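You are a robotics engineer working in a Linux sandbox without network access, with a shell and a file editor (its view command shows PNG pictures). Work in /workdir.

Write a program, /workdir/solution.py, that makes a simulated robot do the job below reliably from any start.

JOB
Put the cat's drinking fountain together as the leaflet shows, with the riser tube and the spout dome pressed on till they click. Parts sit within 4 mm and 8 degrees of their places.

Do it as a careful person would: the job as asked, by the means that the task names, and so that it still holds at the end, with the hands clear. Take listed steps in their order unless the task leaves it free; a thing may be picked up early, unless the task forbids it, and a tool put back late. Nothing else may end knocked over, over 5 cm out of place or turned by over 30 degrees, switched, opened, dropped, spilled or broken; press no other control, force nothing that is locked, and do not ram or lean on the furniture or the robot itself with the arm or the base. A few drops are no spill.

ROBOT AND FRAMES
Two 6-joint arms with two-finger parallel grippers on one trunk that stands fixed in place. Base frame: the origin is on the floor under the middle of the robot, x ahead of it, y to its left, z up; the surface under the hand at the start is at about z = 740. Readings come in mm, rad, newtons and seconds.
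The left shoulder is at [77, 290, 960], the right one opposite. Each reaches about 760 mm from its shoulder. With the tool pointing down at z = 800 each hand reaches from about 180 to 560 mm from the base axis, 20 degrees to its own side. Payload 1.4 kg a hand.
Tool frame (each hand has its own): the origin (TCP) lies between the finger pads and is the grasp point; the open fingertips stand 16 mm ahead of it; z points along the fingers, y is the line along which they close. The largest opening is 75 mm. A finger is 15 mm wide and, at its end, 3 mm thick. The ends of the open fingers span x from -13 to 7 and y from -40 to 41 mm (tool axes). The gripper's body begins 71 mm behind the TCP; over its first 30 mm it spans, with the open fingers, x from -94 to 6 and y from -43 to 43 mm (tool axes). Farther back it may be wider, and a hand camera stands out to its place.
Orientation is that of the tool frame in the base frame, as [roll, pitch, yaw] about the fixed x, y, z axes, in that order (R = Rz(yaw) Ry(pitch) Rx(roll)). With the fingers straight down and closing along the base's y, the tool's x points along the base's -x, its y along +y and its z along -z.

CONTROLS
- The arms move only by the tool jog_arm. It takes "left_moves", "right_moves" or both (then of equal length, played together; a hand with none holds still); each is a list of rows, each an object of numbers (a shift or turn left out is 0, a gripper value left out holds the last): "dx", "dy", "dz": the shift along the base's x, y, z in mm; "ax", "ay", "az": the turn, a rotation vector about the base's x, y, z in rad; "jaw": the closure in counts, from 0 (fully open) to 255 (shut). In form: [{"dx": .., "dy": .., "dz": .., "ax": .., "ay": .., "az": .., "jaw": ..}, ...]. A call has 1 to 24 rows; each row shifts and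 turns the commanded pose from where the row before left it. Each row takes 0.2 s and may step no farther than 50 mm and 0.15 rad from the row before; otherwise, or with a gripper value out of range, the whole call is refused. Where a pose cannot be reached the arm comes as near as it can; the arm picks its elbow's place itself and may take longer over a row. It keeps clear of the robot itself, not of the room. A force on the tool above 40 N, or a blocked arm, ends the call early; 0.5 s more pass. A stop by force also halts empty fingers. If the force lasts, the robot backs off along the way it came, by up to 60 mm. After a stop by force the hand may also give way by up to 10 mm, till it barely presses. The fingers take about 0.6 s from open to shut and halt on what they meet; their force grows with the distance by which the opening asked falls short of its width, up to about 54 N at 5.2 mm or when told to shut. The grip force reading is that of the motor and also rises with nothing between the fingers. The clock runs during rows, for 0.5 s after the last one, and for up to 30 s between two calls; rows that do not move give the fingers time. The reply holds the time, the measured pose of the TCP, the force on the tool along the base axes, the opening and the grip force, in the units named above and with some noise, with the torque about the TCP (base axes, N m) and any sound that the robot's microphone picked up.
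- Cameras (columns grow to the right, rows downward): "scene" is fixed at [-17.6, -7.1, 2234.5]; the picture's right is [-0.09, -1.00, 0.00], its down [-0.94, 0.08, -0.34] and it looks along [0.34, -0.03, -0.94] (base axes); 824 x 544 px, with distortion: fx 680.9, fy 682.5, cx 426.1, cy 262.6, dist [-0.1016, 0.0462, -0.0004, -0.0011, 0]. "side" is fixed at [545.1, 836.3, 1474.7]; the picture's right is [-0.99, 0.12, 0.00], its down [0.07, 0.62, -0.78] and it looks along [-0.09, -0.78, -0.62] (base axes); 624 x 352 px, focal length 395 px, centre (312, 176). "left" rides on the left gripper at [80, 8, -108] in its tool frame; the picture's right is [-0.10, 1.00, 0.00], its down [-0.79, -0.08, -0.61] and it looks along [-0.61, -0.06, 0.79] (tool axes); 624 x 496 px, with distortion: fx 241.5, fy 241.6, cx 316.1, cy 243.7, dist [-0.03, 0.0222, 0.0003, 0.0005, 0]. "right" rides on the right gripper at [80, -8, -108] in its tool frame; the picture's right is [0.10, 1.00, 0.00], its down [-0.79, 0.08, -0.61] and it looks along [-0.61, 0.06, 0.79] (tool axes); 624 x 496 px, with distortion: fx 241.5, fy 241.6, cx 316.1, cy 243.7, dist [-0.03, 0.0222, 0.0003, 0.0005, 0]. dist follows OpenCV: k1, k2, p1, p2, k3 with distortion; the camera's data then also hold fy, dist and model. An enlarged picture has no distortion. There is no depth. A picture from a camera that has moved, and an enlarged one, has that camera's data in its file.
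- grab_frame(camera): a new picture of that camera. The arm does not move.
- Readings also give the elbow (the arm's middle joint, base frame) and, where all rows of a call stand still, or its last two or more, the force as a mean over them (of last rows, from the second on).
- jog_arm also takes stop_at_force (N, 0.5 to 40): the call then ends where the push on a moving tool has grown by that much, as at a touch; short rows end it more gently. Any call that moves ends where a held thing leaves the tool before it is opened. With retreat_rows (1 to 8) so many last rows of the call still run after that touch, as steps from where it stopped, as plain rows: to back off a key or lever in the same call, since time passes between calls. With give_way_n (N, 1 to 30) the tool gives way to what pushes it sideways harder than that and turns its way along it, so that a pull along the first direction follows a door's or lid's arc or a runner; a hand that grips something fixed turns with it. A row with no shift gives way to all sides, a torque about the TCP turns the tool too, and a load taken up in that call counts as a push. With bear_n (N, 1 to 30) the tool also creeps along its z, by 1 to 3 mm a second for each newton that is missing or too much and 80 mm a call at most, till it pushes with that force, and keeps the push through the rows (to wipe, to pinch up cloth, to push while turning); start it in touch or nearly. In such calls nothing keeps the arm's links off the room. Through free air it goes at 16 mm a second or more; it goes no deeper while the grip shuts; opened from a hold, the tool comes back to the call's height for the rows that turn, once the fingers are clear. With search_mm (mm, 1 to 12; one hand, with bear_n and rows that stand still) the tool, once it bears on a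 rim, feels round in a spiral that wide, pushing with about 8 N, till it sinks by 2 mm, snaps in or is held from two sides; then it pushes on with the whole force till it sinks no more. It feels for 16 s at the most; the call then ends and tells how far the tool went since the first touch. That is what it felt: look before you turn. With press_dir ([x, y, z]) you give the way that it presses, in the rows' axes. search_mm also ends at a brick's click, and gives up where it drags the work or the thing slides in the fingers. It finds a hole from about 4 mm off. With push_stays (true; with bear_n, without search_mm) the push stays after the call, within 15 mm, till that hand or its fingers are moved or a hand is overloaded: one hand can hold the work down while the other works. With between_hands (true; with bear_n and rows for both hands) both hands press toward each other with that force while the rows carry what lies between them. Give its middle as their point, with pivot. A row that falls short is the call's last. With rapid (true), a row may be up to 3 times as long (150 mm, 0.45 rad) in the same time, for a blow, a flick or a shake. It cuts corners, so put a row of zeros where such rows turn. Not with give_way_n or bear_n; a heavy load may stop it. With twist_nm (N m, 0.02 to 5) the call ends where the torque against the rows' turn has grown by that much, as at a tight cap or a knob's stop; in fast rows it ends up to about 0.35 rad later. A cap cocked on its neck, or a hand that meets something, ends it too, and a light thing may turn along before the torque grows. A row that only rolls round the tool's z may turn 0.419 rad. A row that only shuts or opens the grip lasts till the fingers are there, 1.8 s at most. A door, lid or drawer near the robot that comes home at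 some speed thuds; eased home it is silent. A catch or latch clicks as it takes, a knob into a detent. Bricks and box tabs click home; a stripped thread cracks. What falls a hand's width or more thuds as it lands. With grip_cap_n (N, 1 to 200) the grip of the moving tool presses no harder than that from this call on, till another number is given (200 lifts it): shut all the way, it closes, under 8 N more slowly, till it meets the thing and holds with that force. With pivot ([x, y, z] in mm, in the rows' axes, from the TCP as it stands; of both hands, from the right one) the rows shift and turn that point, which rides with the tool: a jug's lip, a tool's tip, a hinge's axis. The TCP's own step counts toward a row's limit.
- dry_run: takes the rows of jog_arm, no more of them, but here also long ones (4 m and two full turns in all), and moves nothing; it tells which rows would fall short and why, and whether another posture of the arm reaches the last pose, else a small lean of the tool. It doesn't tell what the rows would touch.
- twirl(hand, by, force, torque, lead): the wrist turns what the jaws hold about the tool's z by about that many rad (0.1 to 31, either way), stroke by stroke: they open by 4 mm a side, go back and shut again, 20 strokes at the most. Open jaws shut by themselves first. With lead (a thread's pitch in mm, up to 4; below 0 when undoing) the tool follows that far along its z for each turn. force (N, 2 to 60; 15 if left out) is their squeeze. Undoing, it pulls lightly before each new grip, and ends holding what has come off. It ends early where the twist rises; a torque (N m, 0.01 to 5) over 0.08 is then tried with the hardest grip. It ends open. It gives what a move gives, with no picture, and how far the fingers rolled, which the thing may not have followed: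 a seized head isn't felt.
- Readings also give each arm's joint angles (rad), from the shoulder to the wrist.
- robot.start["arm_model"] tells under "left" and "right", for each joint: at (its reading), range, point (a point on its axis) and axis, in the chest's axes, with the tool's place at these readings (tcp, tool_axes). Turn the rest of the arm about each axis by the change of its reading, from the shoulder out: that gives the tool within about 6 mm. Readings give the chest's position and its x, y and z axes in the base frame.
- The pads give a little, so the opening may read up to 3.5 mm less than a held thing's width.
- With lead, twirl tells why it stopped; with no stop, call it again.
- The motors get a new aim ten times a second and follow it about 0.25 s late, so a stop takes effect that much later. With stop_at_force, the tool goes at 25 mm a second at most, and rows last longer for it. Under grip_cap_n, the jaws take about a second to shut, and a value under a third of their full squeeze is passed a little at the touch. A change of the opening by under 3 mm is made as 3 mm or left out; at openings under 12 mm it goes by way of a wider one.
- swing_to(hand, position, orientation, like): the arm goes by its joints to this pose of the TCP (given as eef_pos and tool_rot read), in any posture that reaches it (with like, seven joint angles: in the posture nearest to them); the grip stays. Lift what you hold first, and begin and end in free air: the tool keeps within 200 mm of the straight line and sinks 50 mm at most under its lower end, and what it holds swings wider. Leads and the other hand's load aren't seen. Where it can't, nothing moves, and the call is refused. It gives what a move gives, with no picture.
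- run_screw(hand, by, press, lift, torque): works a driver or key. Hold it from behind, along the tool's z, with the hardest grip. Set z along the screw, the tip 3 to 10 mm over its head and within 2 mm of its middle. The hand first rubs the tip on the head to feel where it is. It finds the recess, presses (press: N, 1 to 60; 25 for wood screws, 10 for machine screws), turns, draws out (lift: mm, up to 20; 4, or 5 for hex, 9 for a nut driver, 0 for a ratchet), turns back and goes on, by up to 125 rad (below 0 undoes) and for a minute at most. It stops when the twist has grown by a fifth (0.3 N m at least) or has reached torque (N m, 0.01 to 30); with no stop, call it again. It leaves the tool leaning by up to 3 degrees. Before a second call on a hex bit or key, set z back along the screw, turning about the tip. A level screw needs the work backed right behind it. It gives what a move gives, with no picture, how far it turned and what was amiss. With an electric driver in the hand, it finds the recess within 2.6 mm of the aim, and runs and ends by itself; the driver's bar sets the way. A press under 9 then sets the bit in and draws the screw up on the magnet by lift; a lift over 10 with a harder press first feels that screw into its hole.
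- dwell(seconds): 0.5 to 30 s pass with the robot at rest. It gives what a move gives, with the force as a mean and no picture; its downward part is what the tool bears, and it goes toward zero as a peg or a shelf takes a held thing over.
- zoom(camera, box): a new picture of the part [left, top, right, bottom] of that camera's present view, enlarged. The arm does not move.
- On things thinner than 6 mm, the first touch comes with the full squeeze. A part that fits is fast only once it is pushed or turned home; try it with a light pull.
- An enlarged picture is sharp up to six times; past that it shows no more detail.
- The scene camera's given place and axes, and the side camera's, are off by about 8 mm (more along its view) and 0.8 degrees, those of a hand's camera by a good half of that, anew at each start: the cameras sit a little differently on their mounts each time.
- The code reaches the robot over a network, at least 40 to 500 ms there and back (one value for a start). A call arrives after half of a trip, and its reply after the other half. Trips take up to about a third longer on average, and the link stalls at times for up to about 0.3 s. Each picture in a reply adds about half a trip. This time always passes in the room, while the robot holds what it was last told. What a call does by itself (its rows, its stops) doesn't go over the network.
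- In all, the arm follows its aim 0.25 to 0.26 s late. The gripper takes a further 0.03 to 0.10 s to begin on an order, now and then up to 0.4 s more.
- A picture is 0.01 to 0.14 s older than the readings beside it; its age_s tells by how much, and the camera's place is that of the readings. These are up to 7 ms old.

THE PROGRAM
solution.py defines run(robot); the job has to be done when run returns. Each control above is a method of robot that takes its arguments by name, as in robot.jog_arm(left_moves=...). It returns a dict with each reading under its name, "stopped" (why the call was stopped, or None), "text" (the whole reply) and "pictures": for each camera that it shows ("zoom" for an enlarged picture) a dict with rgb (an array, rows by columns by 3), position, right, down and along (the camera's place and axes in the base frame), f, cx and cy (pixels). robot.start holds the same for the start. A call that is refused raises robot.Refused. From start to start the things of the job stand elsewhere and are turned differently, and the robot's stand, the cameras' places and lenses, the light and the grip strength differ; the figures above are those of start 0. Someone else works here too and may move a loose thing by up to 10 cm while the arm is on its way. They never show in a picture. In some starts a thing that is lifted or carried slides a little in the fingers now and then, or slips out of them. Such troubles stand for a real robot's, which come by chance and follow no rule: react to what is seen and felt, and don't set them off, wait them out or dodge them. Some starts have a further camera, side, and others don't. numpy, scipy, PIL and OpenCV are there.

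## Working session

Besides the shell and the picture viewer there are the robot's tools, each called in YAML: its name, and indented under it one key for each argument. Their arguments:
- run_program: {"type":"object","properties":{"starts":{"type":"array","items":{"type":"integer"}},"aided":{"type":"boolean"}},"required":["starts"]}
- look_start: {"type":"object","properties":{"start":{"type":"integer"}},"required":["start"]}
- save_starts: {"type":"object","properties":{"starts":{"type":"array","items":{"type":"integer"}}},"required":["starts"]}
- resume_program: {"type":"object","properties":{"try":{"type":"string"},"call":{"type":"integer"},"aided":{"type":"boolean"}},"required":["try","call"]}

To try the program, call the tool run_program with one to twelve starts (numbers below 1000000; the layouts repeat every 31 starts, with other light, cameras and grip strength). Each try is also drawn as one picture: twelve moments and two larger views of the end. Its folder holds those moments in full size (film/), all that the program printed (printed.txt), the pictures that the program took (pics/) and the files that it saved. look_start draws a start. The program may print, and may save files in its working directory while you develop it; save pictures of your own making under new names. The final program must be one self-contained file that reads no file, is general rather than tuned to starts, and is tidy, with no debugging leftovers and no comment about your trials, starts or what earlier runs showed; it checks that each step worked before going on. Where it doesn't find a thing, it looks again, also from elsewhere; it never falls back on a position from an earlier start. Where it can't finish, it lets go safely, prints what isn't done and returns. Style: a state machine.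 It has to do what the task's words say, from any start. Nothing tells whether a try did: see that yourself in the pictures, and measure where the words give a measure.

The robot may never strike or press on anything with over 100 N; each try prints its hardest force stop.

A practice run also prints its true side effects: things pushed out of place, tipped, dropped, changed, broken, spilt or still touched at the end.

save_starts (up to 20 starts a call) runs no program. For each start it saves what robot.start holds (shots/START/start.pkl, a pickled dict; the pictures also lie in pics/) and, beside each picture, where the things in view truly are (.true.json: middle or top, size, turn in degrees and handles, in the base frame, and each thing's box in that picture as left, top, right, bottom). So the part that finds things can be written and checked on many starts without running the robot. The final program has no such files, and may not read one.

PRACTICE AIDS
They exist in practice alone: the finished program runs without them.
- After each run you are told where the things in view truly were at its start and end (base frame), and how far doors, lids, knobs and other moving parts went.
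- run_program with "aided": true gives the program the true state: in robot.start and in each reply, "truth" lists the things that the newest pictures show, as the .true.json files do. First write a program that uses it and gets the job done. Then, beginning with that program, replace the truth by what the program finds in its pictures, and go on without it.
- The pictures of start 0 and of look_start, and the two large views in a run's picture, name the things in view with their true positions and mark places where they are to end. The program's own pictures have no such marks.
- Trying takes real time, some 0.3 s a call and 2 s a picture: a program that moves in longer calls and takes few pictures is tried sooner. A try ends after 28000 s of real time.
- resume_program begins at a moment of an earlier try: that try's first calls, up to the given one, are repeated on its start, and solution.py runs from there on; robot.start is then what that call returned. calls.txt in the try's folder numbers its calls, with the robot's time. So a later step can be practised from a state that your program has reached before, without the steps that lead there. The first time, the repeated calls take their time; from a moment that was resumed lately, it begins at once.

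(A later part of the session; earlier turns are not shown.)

```bash
cd /workdir; cat dev/p8*.py; cat dev/h.py dev/dbg2.py dev/dbg3.py dev/sum.sh; cat solution.py
```

```text
# ---------------------------------------------------------------- finding things

# Colours against the table's: log red / green, log blue / green, log brightness; then their spreads.
# Things are sought in this order.
COLOURS = {
    'cover': (-1.0, 0.33, 0.0, 0.3, 0.15, 0.7), 'foam': (-0.08, -0.65, 0.2, 0.12, 0.25, 0.7),
    'dome': (-0.66, 0.68, -0.05, 0.2, 0.17, 0.7), 'riser': (-0.6, 0.65, -0.2, 0.2, 0.17, 0.7),
    'tank': (-0.23, 0.33, 0.35, 0.07, 0.11, 0.6), 'deck': (-0.31, 0.41, 0.33, 0.06, 0.09, 0.35),
    'plate': (-0.22, 0.31, 0.06, 0.06, 0.09, 0.3), 'filter': (-0.24, 0.37, 0.1, 0.09, 0.13, 0.9),
    'stand': (-0.26, 0.41, 0.14, 0.07, 0.1, 0.35), 'pump': (-0.23, 0.37, -0.7, 0.1, 0.14, 0.5),
}
COLOURFUL = ('cover', 'foam', 'dome', 'riser')
WOOD = (0, 0, 0, 0.12, 0.17, 0.8)
CELL = 4.0
AREA = np.stack(np.meshgrid(np.arange(160, 960, CELL), np.arange(-640, 720, CELL), indexing='ij'), -1)

Finding = collections.namedtuple('Finding', 'worth pose cov view')


def resting(name, axis, degrees):
    """A part's pose when it lies so tipped on a level at height 0, with its middle over the origin."""
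    tipped = turn(axis, rad(degrees))
    corners = apply(tipped, SHAPES[name].corners)
    middle = (corners.min(0) + corners.max(0)) / 2
    return shift(-middle[0], -middle[1], -corners[:, 2].min()) @ tipped


# The ways in which a thing may stand (riser and dome also on the drying stand), and lie after a fall.
RESTS = {name: [np.eye(4)] for name in SHAPES}
RESTS |= {'riser': [shift(0, 0, 6)], 'dome': [shift(0, 0, 2), resting('dome', 'y', 53)]}
FALLS = {name: [resting(name, axis, angle) for axis in 'xy' for angle in (90, -90)] for name in ('pump', 'cover')}
FALLS |= {'foam': [resting('foam', axis, 90) for axis in 'xy'], 'riser': [resting('riser', 'y', 90)]}


def free_doubt(name, pose, mm, degrees):
    """A covariance of a thing's pose. A round thing's turn about its axis is nothing to learn."""
    cov = spread(mm, degrees)
    across = np.eye(3) - 0.999 * (name in ROUND_PARTS) * np.outer(pose[:3, 2], pose[:3, 2])
    cov[3:, 3:] = across @ cov[3:, 3:] @ across
    return cov


def standing_doubt(name, pose, mm, degrees):
    """The covariance of a thing that rests on the table."""
    if name in ROUND_PARTS and lean_of(pose) < 0.1:
        return free_doubt(name, pose, (mm, mm, 4), 0.5)
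    tilt = 2 if name == 'dome' else 0.3
    return free_doubt(name, pose, (mm, mm, 0.5), (tilt, tilt, degrees))


def colours_of(view):
    logs = np.log(view.level(0) + 4)
    return np.dstack([logs[..., 0] - logs[..., 1], logs[..., 2] - logs[..., 1], logs.mean(2)])


def silhouette(view, faces):
    """A mask of the pixels that these triangles cover."""
    mask = np.zeros(view.rgb.shape[:2], np.uint8)
    faces = faces[apply(inv(view.pose), faces)[..., 2].min(1) > 20]
    for corners in view.project(faces).round().astype(np.int32):
        cv2.fillConvexPoly(mask, corners, 1)
    return mask > 0


def grown(mask, pixels):
    return cv2.dilate(mask.astype(np.uint8), np.ones((2 * pixels + 1,) * 2)) > 0


def area_at(z):
    return np.dstack([AREA, np.full(AREA.shape[:2], z)])


def settled(view, shape, rest, pose, level):
    """The pose that looks like the given one and rests on that level."""
    middle = shape.corners.mean(0)
    standing = flat(0, 0, level, yaw_of(pose @ inv(rest))) @ rest
    there = view.on_level(view.project(apply(pose, middle)), apply(standing, middle)[2])
    return shift(*there - apply(standing, middle)) @ standing


def largest_first(names):
    return sorted(names, key=lambda name: -SHAPES[name].length.sum())


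class Search:
    """One picture of the table, in which things are sought by colour and then by outline."""

    def __init__(self, world, source):
        self.world, self.source, self.camera = world, source, source + ' camera'
        self.view = world.view(source, area_at(TABLE)[::20, ::20].reshape(-1, 3), 0)
        for name in largest_first(world.things()):
            if source in SIDES and name not in FIXTURES:
                world.measure(name, source, self.view)
        self.view.pose = world.pose(self.camera)
        pixels = self.view.project(area_at(TABLE)[25:115:2, 60:270:2]).reshape(-1, 2)
        columns, rows = pixels[self.view.contains(pixels)].astype(int).T
        colours = colours_of(self.view)
        colours = colours[rows, columns] if len(rows) > 200 else colours.reshape(-1, 3)
        warmth = colours[:, 0] - colours[:, 1]
        warm = np.percentile(warmth, 85)
        self.table = np.median(colours[warmth >= warm - 0.25 * abs(warm)], 0)

    def likeness(self, view, colour):
        mean, width = np.split(np.float32(colour), 2)
        return np.exp(-0.5 * (((colours_of(view) - self.table - mean) / width) ** 2).sum(2))

    def looks_like(self, view, name):
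        """How well each pixel's colour suits a thing, or one that is in it."""
        return np.max([self.likeness(view, COLOURS[member]) for member in (name, *self.world.contents(name))], 0)

    def covered(self, names, with_robot):
        """A mask of the pixels that these things take up."""
        faces = [apply(self.world.pose(name), SHAPES[name].faces) for name in names]
        faces += [TRUNK, *(arm.faces() for arm in self.world.arms.values())] * with_robot
        return grown(silhouette(self.view, np.concatenate([np.zeros((0, 3, 3)), *faces])), 3)

    def find_leaflet(self):
        """The leaflet is as pale as the wall: it is put where it covers most print and least else."""
        world, view = self.world, self.view
        is_open, is_wood = ~self.covered(world.things(), True), self.likeness(view, WOOD) > 0.5
        ink = cv2.morphologyEx(colours_of(view)[..., 2], cv2.MORPH_BLACKHAT, np.ones((5, 5))) > 0.07
        is_print = cv2.blur(np.float32(ink & is_open & ~grown(is_wood, 2)), (21, 21)) > 0.03
        evidence = np.float32(is_open * np.where(is_print & ~is_wood, 1, -1))
        across, up = np.meshgrid(np.linspace(-227, 227, 14), np.linspace(-17, 317, 11))
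        on_face = ((np.abs(across) < 210) & (np.abs(up - 150) < 150)).ravel()
        points = apply(LEAFLET_FACE, np.c_[across.ravel(), 0 * up.ravel(), up.ravel()])
        poses = np.array([flat(x, y, TABLE, rad(yaw)) for x in range(640, 960, 12) for y in range(-400, 500, 12)
                          for yaw in range(-110, -69, 5)])
        pixels = view.project(carried(poses, points)).astype(np.float32)
        seen = cv2.remap(evidence, pixels[..., 0], pixels[..., 1], cv2.INTER_LINEAR)
        face = seen[:, on_face].mean(1)
        best = (face - 0.7 * seen[:, ~on_face].mean(1)).argmax()
        if face[best] > 0.55:
            world.put('leaflet', None, poses[best], standing_doubt('leaflet', poses[best], 20, 6))
            world.measure('leaflet', self.source, view)
        return face[best] > 0.55

    def spots(self, name):
        """The points over the table where a patch of the thing's colour and size shows best."""
        world, view, size = self.world, self.view, np.ptp(SHAPES[name].corners, axis=0)
        is_plain, is_lost = name not in COLOURFUL, name in world.last_seen
        like, wood = self.looks_like(view, name), self.likeness(view, WOOD)
        alike = [other for other in world.things()
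                 if other in (*COLOURFUL, 'leaflet') or is_plain and not (is_lost and other == 'tank')]
        like[self.covered(alike, is_plain)] = 0
        points = area_at(TABLE + size[2] / 2)
        pixels = view.project(points).astype(np.float32)
        like, wood = (cv2.remap(image, pixels[..., 0], pixels[..., 1], cv2.INTER_LINEAR) for image in (like, wood))
        inner, outer = (int(side / CELL) | 1 for side in (0.8 * size[:2].min(), norm(size[:2]) + 0.7 * size[2] + 20))
        score = cv2.blur(like, (inner, inner)) - cv2.blur(like, (outer, outer))
        if is_lost:
            score *= 1 / (1 + (norm(AREA - world.last_seen[name][:2, 3]) / 200) ** 2)
        elif is_plain:
            score *= np.minimum(cv2.blur(wood, (outer, outer)) / 0.4, 1)
        crests = np.argwhere(score >= cv2.dilate(score, np.ones((inner + 4, inner + 4))))
        crests = crests[np.argsort(-score[tuple(crests.T)])[:4]]
        return [points[i, j] for i, j in crests if score[i, j] > max(0.3 * score.max(), 0.03)]

    def levels(self, name, spot):
        """The heights on which a thing may lie that shows at this spot: a lost one may be in the tank."""
        world, levels = self.world, [TABLE]
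        if name in world.last_seen and 'tank' in world.local:
            for height in (40, 80):
                there = self.view.on_level(self.view.project(spot), spot[2] + height)
                if np.abs(apply(inv(world.pose('tank')), there)[:2]).max() < 100:
                    levels.append(TABLE + height)
        return levels

    def trials(self, name, shape, view, spot, screen):
        """The (rest, level, pose) in which the thing's outline suits the view best near a spot."""
        found, reach = [], 14 + 0.14 * np.ptp(shape.corners, axis=0).max()
        rests = RESTS[name] + (FALLS.get(name, []) if name in self.world.last_seen else [])
        for rest, level in itertools.product(rests, self.levels(name, spot)):
            turns = 360 if lean_of(rest) > 0.1 else 360 // SYMMETRY[name]
            there = view.on_level(view.project(spot), spot[2] + level - TABLE)
            for yaw in range(0, turns, 15 if turns < 20 else 9):
                found += [(score, rest, level, pose) for score, pose in
                          slide(view, shape, flat(*there[:2], level, rad(yaw)) @ rest, reach, screen)]
        return [item[1:] for item in sorted(found, key=lambda item: -item[0])[:6 + 2 * len(rests)]]

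    def identify(self, name, view, spot):
        """The best finding of a thing near a spot, of all the ways it may rest and be turned."""
        world, shape, last = self.world, self.world.whole(name), self.world.last_seen.get(name)
        screen = world.screen(name, spot + 1.6 * (shape.corners - shape.corners.mean(0)), view)
        like, wood = self.looks_like(view, name), self.likeness(view, WOOD)
        backdrop = wood if name not in COLOURFUL and len(self.levels(name, spot)) == 1 else 1 - like
        best = Finding(0.0, None, None, view)
        for rest, level, pose in self.trials(name, shape, view, spot, screen):
            play = free_doubt(name, pose, *((8, (2, 2, 6)) if last is None else (12, 9)))
            fit = refine(view, shape, settled(view, shape, rest, pose, level), play, screen)
            inside = silhouette(view, apply(fit.pose, shape.faces))
            round_it = grown(inside, 7) & ~grown(inside, 2)
            signs = [fit.share / 0.6, like[inside].sum() / (0.3 * inside.sum() + 1),
                     (wood[inside] < 0.5).sum() / (0.9 * inside.sum() + 1),
                     backdrop[round_it].sum() / (0.35 * round_it.sum() + 1)]
            worth = fit.match * np.minimum(signs, 1).prod()
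            if last is not None:
                worth *= 1 - 0.04 * norm(between(last, fit.pose)[3:])
            if worth > best.worth:
                pose = settled(view, shape, rest, fit.pose, TABLE)
                off = between(pose, fit.pose)
                if last is None or norm(off[:3]) < 15 and norm(off[3:]) < rad(7):
                    best = Finding(worth, pose, standing_doubt(name, pose, 30, 10), view)
                else:
                    best = Finding(worth, fit.pose, free_doubt(name, fit.pose, 25, 10), view)
        return best

    def find(self, name):
        """Seeks a thing in enlarged pictures of the likeliest spots, and enters it if it is there."""
        world, best = self.world, Finding(0.45, None, None, None)
        self.view.pose = world.pose(self.camera)
        if name == 'leaflet':
            return self.find_leaflet()
        for spot in self.spots(name):
            if self.source == 'scene' and any(norm(spot[:2] - place) < 45 for place in world.refuted[name]):
                continue
            view = world.view(self.source, spot[None], 0.55 * norm(np.ptp(SHAPES[name].corners, axis=0)) + 25)
            best = max(best, self.identify(name, view, spot), key=lambda finding: finding.worth)
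            if best.worth > 0.66:
                break
        if best.pose is None:
            return False
        world.put(name, None, best.pose, best.cov)
        if name not in (*ROUND_PARTS, 'stand') and not world.contents(name):
            world.votes[name] = 0.03 * np.eye(4 // SYMMETRY[name])[0]
        for member in (name, *world.contents(name)):
            world.measure(member, self.source, best.view)
        return True
exec(open('/workdir/dev/dbg.py').read().replace('__file__',"'/workdir/dev/dbg.py'"))
def rpose(r,h):
    T=shift(*r[h+'_eef_pos']);T[:3,:3]=Rotation.from_euler('xyz',r[h+'_tool_rot']).as_matrix();return T
"""Dev harness: logging of looks with overlays."""
import time
LOG=open('log.txt','w') if os.path.exists('../../dev') else sys.stdout
def log(*a):
    print(*a,file=LOG);LOG.flush()
def fmt(v): return np.array2string(np.r_[v[:3],deg(v[3:])],precision=1,floatmode='fixed',separator=' ')
TRUTH={}
class Spy:
    def __init__(s,robot): s._r=robot;s.start=robot.start;s.Refused=robot.Refused;s.n=0;s.take(robot.start);s.t=0
    def take(s,r):
        for t in r.get('truth') or []:
            k=SHORT.get(t['name'],t['name']);o=TRUTH.get(k)
            if o and o['foot_top_z'][0]<750 and t['foot_top_z'][0]<750 and (norm(np.subtract(o['centre'],t['centre']))>4 or abs(o['yaw']-t['yaw'])>4): log('  !! TRUTH moved',k,o['centre'],o['yaw'],'->',t['centre'],t['yaw'],'#%d'%s.n)
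            TRUTH[k]=t
        s.t=r.get('time',0) or getattr(s,'t',0)
    def __getattr__(s,k):
        f=getattr(s._r,k)
        def g(**kw):
            s.n+=1;r=f(**kw);s.take(r)
            if k=='jog_arm':
                tx=r['text'];extra=[l for l in tx.split('\n') if not re.match(r'^(time|left_|right_|chest)',l)]
                o={a:b for a,b in kw.items() if not a.endswith('moves')}
                h='left' if 'left_moves' in kw else 'right'
                extra=[l for l in extra if 'joints allow' not in l]
                if o or extra or r['stopped'] or re.search('heard',tx) or ('jaw' in kw[h+'_moves'][0] and kw[h+'_moves'][0]['jaw']==255): log('  #%d'%s.n,h,o,'F',r[h+'_wrist_force'],'op',r[h+'_opening'],r[h+'_finger_force'],'|',' '.join(extra)[:400])
            return r
        return g
import re
_measure=World.measure
def measure(self,name,source,view):
    view.pose=self.pose(source+' camera');prior=self.pose(name);sd=np.sqrt(np.diag(self.relative(name,source+' camera')[1]))
    scr=self.screen(name,self.corners([name]),view);t0=time.time();cam=view.pose
    fit=_measure(self,name,source,view)
    n=getattr(self.robot,'n',0)
    if fit.share>0.1: log('  #%d see %s %s m=%.2f sh=%.2f d=%s sd=%s %.1fs'%(n,source,name,fit.match,fit.share,fmt(between(prior,fit.pose)),fmt(sd),time.time()-t0))
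    view.pose=cam
    view.dbg=overlay(view,[(self.shapes[name],fit.pose)],scr,getattr(view,'dbg',None))
    os.makedirs('ov',exist_ok=True);Image.fromarray(view.dbg).save('ov/%03d.jpg'%n,quality=88)
    pickle.dump((name,source,cam,prior,self.relative(name,source+' camera')[1],sd,scr.astype(np.float32),fit.pose,view.focal,view.centre),open('ov/%03d_%s.pkl'%(n,name),'wb'))
    return fit
World.measure=measure
"""Dev harness: state log, checkpoints, truth-based survey."""
def cmp_truth(w,name):
    t=TRUTH.get(name)
    if t is None or name not in w.local: return ''
    T=w.pose(name);return 'true c=%s yaw=%s tilt=%s z=%s | est %s yaw %.1f lean %.1f'%(t['centre'],t['yaw'],t.get('tilt'),t['foot_top_z'],T[:3,3].round(1),deg(yaw_of(T)),deg(lean_of(T)))
def truth_survey(self):
    w=self.world
    if self.missing() and w.last_seen:
        self.park(self.arms.values());w.robot.grab_frame(camera='scene')
    for k in self.missing():
        t=TRUTH.get(k)
        if t is None: continue
        if t.get('tilt',0)>8 and k!='leaflet': return 'finish'
        w.put(k,None,tpose(t),spread((3,3,.3),(.2,.2,.01 if k in('riser','dome') else 2)))
    return 'inspect'
def wrap_state(name):
    f=getattr(Job,name)
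    def g(self):
        r=self.world.robot;self.world.robot=None
        for a in self.arms.values(): a.robot=None
        keep={s:a.reply for s,a in self.arms.items()}
        for a in self.arms.values(): a.reply={k:v for k,v in a.reply.items() if k!='pictures'}
        os.makedirs('ck',exist_ok=True)
        def plain(o): return {k:(tuple(v) if k=='leg' and v is not None else v) for k,v in o.__dict__.items() if k not in('world','arms','arm','robot','shapes')}
        pickle.dump((name,r.n,plain(self),plain(self.world),{s:plain(a) for s,a in self.arms.items()},self.arm and self.arm.side,dict(TRUTH)),open('ck/%04d_%s.pkl'%(r.n,name),'wb'))
        self.world.robot=r
        for a in self.arms.values(): a.robot=r
        log('== #%d t=%.0f real=%.0f %s %s'%(r.n,r.t,time.time()-T0,name,self.name), cmp_truth(self.world,self.name) if name in('carry','choose','press','release','take','recover','accept') else '')
        if name=='choose' and getattr(self,'_was','')=='inspect':
            for k in self.world.things(): log('  KNOW',k,cmp_truth(self.world,k) or self.world.pose(k)[:3,3],self.world.votes.get(k,''))
        self._was=name
        if STOP and STOP(self,name): return None
        try: return f(self)
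        except (Setback,r.Refused) as e: log('!! setback',e);raise
    setattr(Job,name,g)
def wrap_arm(name):
    f=getattr(Arm,name)
    def g(self,target,*a,**k):
        pt=(0,0,0)
        b=self.miss(target,pt) if name in('lower','move') else None
        n0=self.robot.n;r=f(self,target,*a,**k)
        log('  #%d %s %s'%(self.robot.n,name,self.side[0]),'' if b is None else '%s -> %s'%(fmt(b),fmt(self.miss(target,pt))),'F',self.force,'calls',self.robot.n-n0,r or '')
        return r
    setattr(Arm,name,g)
for _n in('move','trace','press','wriggle'): wrap_arm(_n)
_hp=Job.has_passed
def has_passed(self,h):
    h0=self.height();r=_hp(self,h);t=TRUTH.get(self.name)
    log('  PASS',self.name,h,r,'height %.1f -> %.1f'%(h0,self.height()),fmt(between(self.seat(),self.world.pose(self.name))),t and (t['foot_top_z'],t['tilt']));return r
Job.has_passed=has_passed
_sl=Job.slants
def slants(self):
    r=_sl(self);log('  slants',[(c.round(1).tolist(),k) for c,k in r]);return r
Job.slants=slants
T0=time.time();STOP=None
STATES=[n for n in ('prepare','survey','approach','choose','plan','take','carry','set_down','fit','press','release','check','recover','find','finish','inspect','thread','settle','line_up','accept','put_away')]
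def start_job(robot,ck=None,aided=False,stop=None):
    global STOP;STOP=stop
    if aided: Job.survey=truth_survey
    for n in STATES:
        if hasattr(Job,n): wrap_state(n)
    spy=Spy(robot)
    if ck is None:
        pickle.dump(robot.start,open('start.pkl','wb'))
        job=Job(spy);state='prepare'
    else:
        spy.start=pickle.load(open(os.path.dirname(ck)+'/../start.pkl','rb'));pickle.dump(spy.start,open('start.pkl','wb'))
        job=Job(spy);state,spy.n,j,w,arms,side,tr=pickle.load(open(ck,'rb'));TRUTH.update(tr)
        job.__dict__.update(j);job.world.__dict__.update(w)
        job.fitted=job.world.fitted
        if job.leg: job.leg=Leg(*job.leg)
        for s in arms: job.arms[s].__dict__.update(arms[s])
        job.arm=job.arms.get(side)
    try: job.run(state)
    except Exception:
        import traceback;log(traceback.format_exc());print(traceback.format_exc()[-600:])
    log('== end #%d t=%.0f real=%.0f'%(spy.n,spy.t,time.time()-T0),job.fitted)
    print('end',spy.n,'calls',job.fitted)

_command=Arm.command
JL=open('joints.txt','w') if os.path.exists('../../dev') else sys.stdout
def command(self,path,**k):
    q0=self.q.copy();r=_command(self,path,**k);f=lambda v:np.array2string(v*1000,precision=0,floatmode='fixed',separator=' ').replace('.','')
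    print('#%d'%self.robot.n,self.side[0],sys._getframe(1).f_code.co_name,len(path),'lead',f(path[-1]-q0),'moved',f(self.q-q0),'lag',f(path[-1]-self.q),'sag',f(self.sag),'F',self.force,'op',self.opening,file=JL);JL.flush()
    return r
Arm.command=command

_identify=Search.identify
def identify(self,name,view,spot):
    t0=time.time();r=_identify(self,name,view,spot);n=getattr(self.world.robot,'n',0)
    log('  #%d IDENT %s %s spot %s worth %.2f'%(n,self.source,name,spot.round(0),r.worth),'' if r.pose is None else '%s yaw %.0f lean %.0f'%(r.pose[:3,3].round(0),deg(yaw_of(r.pose)),deg(lean_of(r.pose))),'%.1fs'%(time.time()-t0))
    os.makedirs('ov',exist_ok=True)
    Image.fromarray(view.rgb if r.pose is None else overlay(view,[(self.world.whole(name),r.pose)])).save('ov/id%03d_%s.jpeg'%(n,name),quality=85)
    return r
Search.identify=identify
_vote=World.vote
def vote(self,name,fits):
    log('  VOTE',name,np.array([f.match for f in fits]),'sh %.2f'%fits[0].share);return _vote(self,name,fits)
World.vote=vote
#!/bin/bash
# short summary of a run's log
for d in /workdir/runs/$1*; do echo "## $d"; grep -E '^!!|PASS|^== .* (choose|finish|recover)|^== end|Error|  !! TRUTH moved|heard|stopped|File' $d/log.txt | grep -v 'TRUTH moved tank' | cut -c1-${2:-170}; done
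for _f in('h','dbg2','dbg3'): exec(open('/workdir/dev/%s.py'%_f).read())
def run(robot):
    start_job(robot)
```

```bash
cd /workdir; dev/sum.sh 025_start0 200 | head -70; dev/sum.sh 025_start9 200 | head -70
```

```text
## /workdir/runs/025_start0
== #42 t=66 real=161 choose tank true c=[571.0, 75.0, 782.0] yaw=-133.0 tilt=0 z=[740.0, 825.0] | est [563.2  79.4 740.2] yaw -132.1 lean 0.2
== #59 t=99 real=225 choose tank true c=[534.0, 147.0, 782.0] yaw=179.0 tilt=0 z=[740.0, 825.0] | est [525.  152.3 740.1] yaw 179.7 lean 0.1
  !! TRUTH moved pump [385.0, 52.0, 763.0] 60.0 -> [384.0, 54.0, 763.0] 51.0 #66
  PASS pump 8.2 True height -0.7 -> -0.3 [ 0.2 -0.2 -0.5  0.1 -0.5 -0.1] ([744.0, 791.0], 1)
== #81 t=140 real=302 choose pump true c=[534.0, 119.0, 767.0] yaw=179.0 tilt=0 z=[744.0, 790.0] | est [524.8 125.  744.2] yaw 179.6 lean 0.1
  PASS foam 34 True height 23.5 -> 24.5 [-0.0  3.2 24.4 -0.1 -0.2  0.1] ([769.0, 800.0], 1)
  PASS foam 8.2 False height -1.6 -> 15.4 [  0.2   7.2  12.2 -15.5   0.7  -0.7] ([747.0, 777.0], 0)
  !! TRUTH moved pump [534.0, 119.0, 767.0] 179.0 -> [534.0, 116.0, 770.0] 179.0 #110
  PASS foam 8.2 False height 14.9 -> 13.3 [-0.0  4.8 12.8  2.1  0.2  1.0] ([749.0, 785.0], 15)
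  PASS foam 8.2 False height 8.9 -> 12.8 [ 1.7  4.8 12.7  0.5 -0.1 -0.0] ([748.0, 784.0], 14)
  PASS foam 8.2 False height 10.9 -> 15.5 [ 3.4  2.3 15.1 -0.4 -0.8  0.3] ([751.0, 785.0], 13)
  PASS foam 8.2 False height 10.8 -> 15.6 [ 1.4  2.4 15.4 -0.2 -0.5  0.5] ([751.0, 786.0], 14)
  !! TRUTH moved pump [534.0, 117.0, 767.0] 180.0 -> [534.0, 114.0, 770.0] 179.0 #137
  !! TRUTH moved pump [534.0, 114.0, 770.0] 179.0 -> [534.0, 117.0, 767.0] 179.0 #138
  PASS foam 8.2 False height 6.7 -> 9.3 [ 2.2 -5.7  8.7 -2.2 -0.5  0.5] ([753.0, 783.0], 1)
!! setback does not go in
== #141 t=256 real=514 recover foam true c=[531.0, 145.0, 774.0] yaw=179.0 tilt=2 z=[758.0, 790.0] | est [519.9 153.6 760.4] yaw -0.4 lean 1.0
== #143 t=259 real=519 choose foam true c=[532.0, 138.0, 895.0] yaw=179.0 tilt=1 z=[880.0, 910.0] | est [520.7 145.3 878.6] yaw -1.0 lean 3.7
!! setback not where expected: foam
== #151 t=275 real=546 recover foam 
  #153 left {} F [-0.5, 1.3, -0.8] op 75.0 0.1 | heard: thud
== #157 t=286 real=565 choose foam true c=[379.0, 15.0, 755.0] yaw=-106.0 tilt=0 z=[740.0, 770.0] | est [369.4  18.5 739.8] yaw 74.9 lean 0.1
  PASS foam 34 True height 26.2 -> 26.8 [-0.7  3.8 26.7  0.0 -0.1 -0.2] ([771.0, 802.0], 3)
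  PASS foam 8.2 False height 4.5 -> 8.3 [ 2.2  5.5  8.1  0.8 -0.1  0.7] ([752.0, 784.0], 4)
  PASS foam 8.2 False height 3.3 -> 8.0 [ 2.4  4.8  7.9  0.1 -0.2  0.9] ([752.0, 783.0], 3)
  !! TRUTH moved foam [537.0, 152.0, 765.0] 179.0 -> [537.0, 151.0, 760.0] 180.0 #197
  PASS foam 8.2 False height -2.9 -> 17.1 [  1.4   8.0  13.2 -19.3   0.6  -0.9] ([744.0, 776.0], 2)
  !! TRUTH moved pump [534.0, 115.0, 769.0] 179.0 -> [534.0, 115.0, 767.0] -180.0 #204
  PASS foam 8.2 False height 22.2 -> 27.0 [ 3.1  7.3 26.3 -2.1 -0.7  0.2] ([753.0, 789.0], 20)
  !! TRUTH moved pump [534.0, 114.0, 767.0] -180.0 -> [535.0, 114.0, 767.0] 180.0 #207
  !! TRUTH moved foam [537.0, 147.0, 761.0] -179.0 -> [537.0, 145.0, 765.0] -179.0 #209
  !! TRUTH moved pump [535.0, 111.0, 771.0] 180.0 -> [542.0, 104.0, 772.0] 179.0 #211
  #211 left {} F [-4.4, 4.5, 6.3] op 23.8 54.0 | stops so far: 1 stopped in row 9 (left hand): the arm was blocked (hand on something outside); the commanded pose is now the measured one
  #211 trace l  F [-4.4  4.5  6.3] calls 2 stopped in row 9 (left hand): the arm was blocked (hand on something outside); the commanded pose is now the measured one
!! setback stopped in row 9 (left hand): the arm was blocked (hand on something outside); the commanded pose is now the measured one
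== #211 t=393 real=736 recover foam true c=[550.0, 136.0, 775.0] yaw=-180.0 tilt=22 z=[755.0, 794.0] | est [546.8 150.6 775.2] yaw -0.4 lean 9.3
== #213 t=394 real=740 choose foam true c=[550.0, 136.0, 775.0] yaw=-180.0 tilt=22 z=[755.0, 794.0] | est [545.9 151.6 775.1] yaw -1.0 lean 2.6
  !! TRUTH moved pump [542.0, 107.0, 767.0] 179.0 -> [542.0, 107.0, 767.0] -179.0 #218
  !! TRUTH moved pump [542.0, 107.0, 767.0] -179.0 -> [542.0, 106.0, 767.0] 179.0 #219
== #224 t=415 real=776 choose foam true c=[551.0, 146.0, 768.0] yaw=-179.0 tilt=0 z=[753.0, 783.0] | est [549.7 151.2 740.2] yaw 3.9 lean 0.1
== #241 t=445 real=825 choose tank true c=[433.0, -10.0, 782.0] yaw=179.0 tilt=0 z=[740.0, 825.0] | est [421.6  -4.9 740. ] yaw 179.9 lean 0.1
!! setback not where expected: foam
== #243 t=452 real=833 recover foam 
== #249 t=464 real=851 choose foam true c=[441.0, 1.0, 768.0] yaw=-179.0 tilt=0 z=[753.0, 783.0] | est [429.9   6.5 752.3] yaw 2.1 lean 2.6
  PASS foam 34 True height 23.6 -> 24.1 [ 0.5  3.1 24.1 -0.0  0.2  0.1] ([766.0, 801.0], 14)
  PASS foam 8.2 False height 2.7 -> 7.1 [ 5.6  3.3  4.5 13.1  0.6  1.6] ([749.0, 784.0], 14)
  !! TRUTH moved pump [432.0, -38.0, 767.0] -180.0 -> [432.0, -37.0, 767.0] 180.0 #277
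  PASS foam 8.2 False height 2.4 -> 6.9 [ 3.8  3.1  6.7 -0.3 -0.3  1.0] ([753.0, 784.0], 1)
  PASS foam 8.2 False height 2.5 -> 6.6 [ 3.4  4.1  6.6 -0.0 -0.0  1.2] ([753.0, 784.0], 1)
  PASS foam 8.2 False height 2.3 -> 6.7 [ 2.8  4.3  6.7 -0.2  0.1  1.1] ([753.0, 784.0], 1)
  PASS foam 8.2 False height 2.6 -> 6.7 [ 3.5  4.3  6.6 -0.1 -0.1  1.2] ([753.0, 784.0], 1)
  PASS foam 8.2 False height 2.4 -> 6.6 [ 3.2  3.9  6.6 -0.1  0.1  1.6] ([753.0, 784.0], 1)
!! setback does not go in
== #308 t=565 real=1015 recover foam true c=[427.0, 6.0, 776.0] yaw=177.0 tilt=1 z=[760.0, 791.0] | est [415.7   2.7 759.5] yaw 0.0 lean 0.9
== #310 t=569 real=1022 choose foam true c=[426.0, 6.0, 891.0] yaw=178.0 tilt=1 z=[876.0, 906.0] | est [413.3   8.3 877. ] yaw -0.7 lean 2.9
!! setback not where expected: foam
== #318 t=581 real=1046 recover foam 
  #320 left {} F [2.2, -0.9, 1.4] op 74.8 0.1 | heard: thud stops so far: 1
== #324 t=594 real=1066 choose foam true c=[514.0, 171.0, 755.0] yaw=166.0 tilt=0 z=[740.0, 770.0] | est [500.  178.  739.8] yaw 166.4 lean 0.1
!! setback not where expected: foam
== #344 t=629 real=1120 recover foam 
  #346 left {} F [2.0, 0.3, 0.9] op 75.0 0.0 | heard: thud stops so far: 1
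== #350 t=639 real=1137 choose foam true c=[517.0, 219.0, 755.0] yaw=75.0 tilt=0 z=[740.0, 770.0] | est [501.5 226.8 739.7] yaw 75.2 lean 0.3
!! setback not where expected: foam
== #370 t=671 real=1189 recover foam 
  #372 left {} F [-0.1, 0.5, -0.7] op 74.6 0.1 | heard: thud stops so far: 1
== #376 t=682 real=1206 choose foam true c=[514.0, 165.0, 755.0] yaw=150.0 tilt=0 z=[740.0, 770.0] | est [499.9 173.2 739.8] yaw 150.3 lean 0.0
  !! TRUTH moved foam [514.0, 165.0, 755.0] 150.0 -> [513.0, 162.0, 755.0] 159.0 #383
  PASS foam 34 True height 23.9 -> 24.4 [ 1.8  0.7 24.3 -0.5  0.0  0.3] ([763.0, 796.0], 8)
## /workdir/runs/025_start9
== #61 t=99 real=242 choose tank true c=[465.0, 95.0, 782.0] yaw=-31.0 tilt=0 z=[740.0, 825.0] | est [464.3 100.2 740.4] yaw -30.5 lean 0.2
== #78 t=132 real=315 choose tank true c=[376.0, 42.0, 782.0] yaw=45.0 tilt=0 z=[740.0, 825.0] | est [374.1  46.6 740.2] yaw 45.0 lean 0.1
  PASS pump 8.2 True height -1.3 -> -0.9 [ 0.5  0.0 -1.3 -0.8  0.1  0.0] ([744.0, 790.0], 1)
== #100 t=171 real=376 choose pump true c=[356.0, 62.0, 767.0] yaw=44.0 tilt=0 z=[744.0, 790.0] | est [355.6  66.9 743.9] yaw 44.6 lean 0.2
  !! TRUTH moved foam [232.0, -76.0, 755.0] 75.0 -> [230.0, -74.0, 755.0] 84.0 #111
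!! setback not where expected: foam
== #142 t=248 real=507 recover foam 
  #144 right {} F [0.9, -0.1, 0.1] op 75.0 0.1 | heard: thud
== #148 t=261 real=530 choose foam true c=[322.0, -154.0, 755.0] yaw=55.0 tilt=0 z=[740.0, 770.0] | est [ 317.3 -150.3  739.7] yaw 54.4 lean 0.2
  !! TRUTH moved foam [331.0, -180.0, 755.0] -180.0 -> [331.0, -180.0, 755.0] 180.0 #166
!! setback not where expected: foam
== #168 t=297 real=590 recover foam 
  #170 right {} F [0.9, -0.1, -1.0] op 74.7 0.0 | heard: thud
== #174 t=310 real=609 choose foam true c=[326.0, -182.0, 755.0] yaw=180.0 tilt=0 z=[740.0, 770.0] | est [ 320.5 -178.1  739.5] yaw 179.9 lean 0.0
  PASS foam 34 True height 22.7 -> 23.2 [ 1.8 -2.5 23.0  0.2 -0.1  0.4] ([767.0, 798.0], 3)
  PASS foam 8.2 False height 9.0 -> 9.5 [ 6.8 -2.2  9.0  0.7 -1.0  0.1] ([753.0, 784.0], 3)
  PASS foam 8.2 True height 0.2 -> 0.3 [-0.1 -1.0  0.1  0.5  0.4 -0.2] ([744.0, 775.0], 4)
!! setback not where expected: tank, foam
== #223 t=394 real=754 recover foam true c=[242.0, -378.0, 1005.0] yaw=61.0 tilt=4 z=[989.0, 1021.0] | est [368.9  46.5 831.3] yaw 44.5 lean 1.6
  #253 right {} F [-1.4, -0.5, -1.3] op 75.0 0.1 | heard: thud
== #278 t=511 real=923 choose foam 
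== #284 t=523 real=939 choose foam true c=[214.0, -358.0, 751.0] yaw=52.0 tilt=90 z=[740.0, 762.0] | est [ 194.2 -347.   750.7] yaw 52.3 lean 90.0
== #284 t=523 real=940 choose foam true c=[214.0, -358.0, 751.0] yaw=52.0 tilt=90 z=[740.0, 762.0] | est [ 194.2 -347.   750.7] yaw 52.3 lean 90.0
== #284 t=523 real=943 choose foam true c=[214.0, -358.0, 751.0] yaw=52.0 tilt=90 z=[740.0, 762.0] | est [ 194.2 -347.   750.7] yaw 52.3 lean 90.0
== #284 t=523 real=946 choose foam true c=[214.0, -358.0, 751.0] yaw=52.0 tilt=90 z=[740.0, 762.0] | est [ 194.2 -347.   750.7] yaw 52.3 lean 90.0
== #284 t=523 real=949 finish foam 
== end #285 t=536 real=956 ['pump']
```

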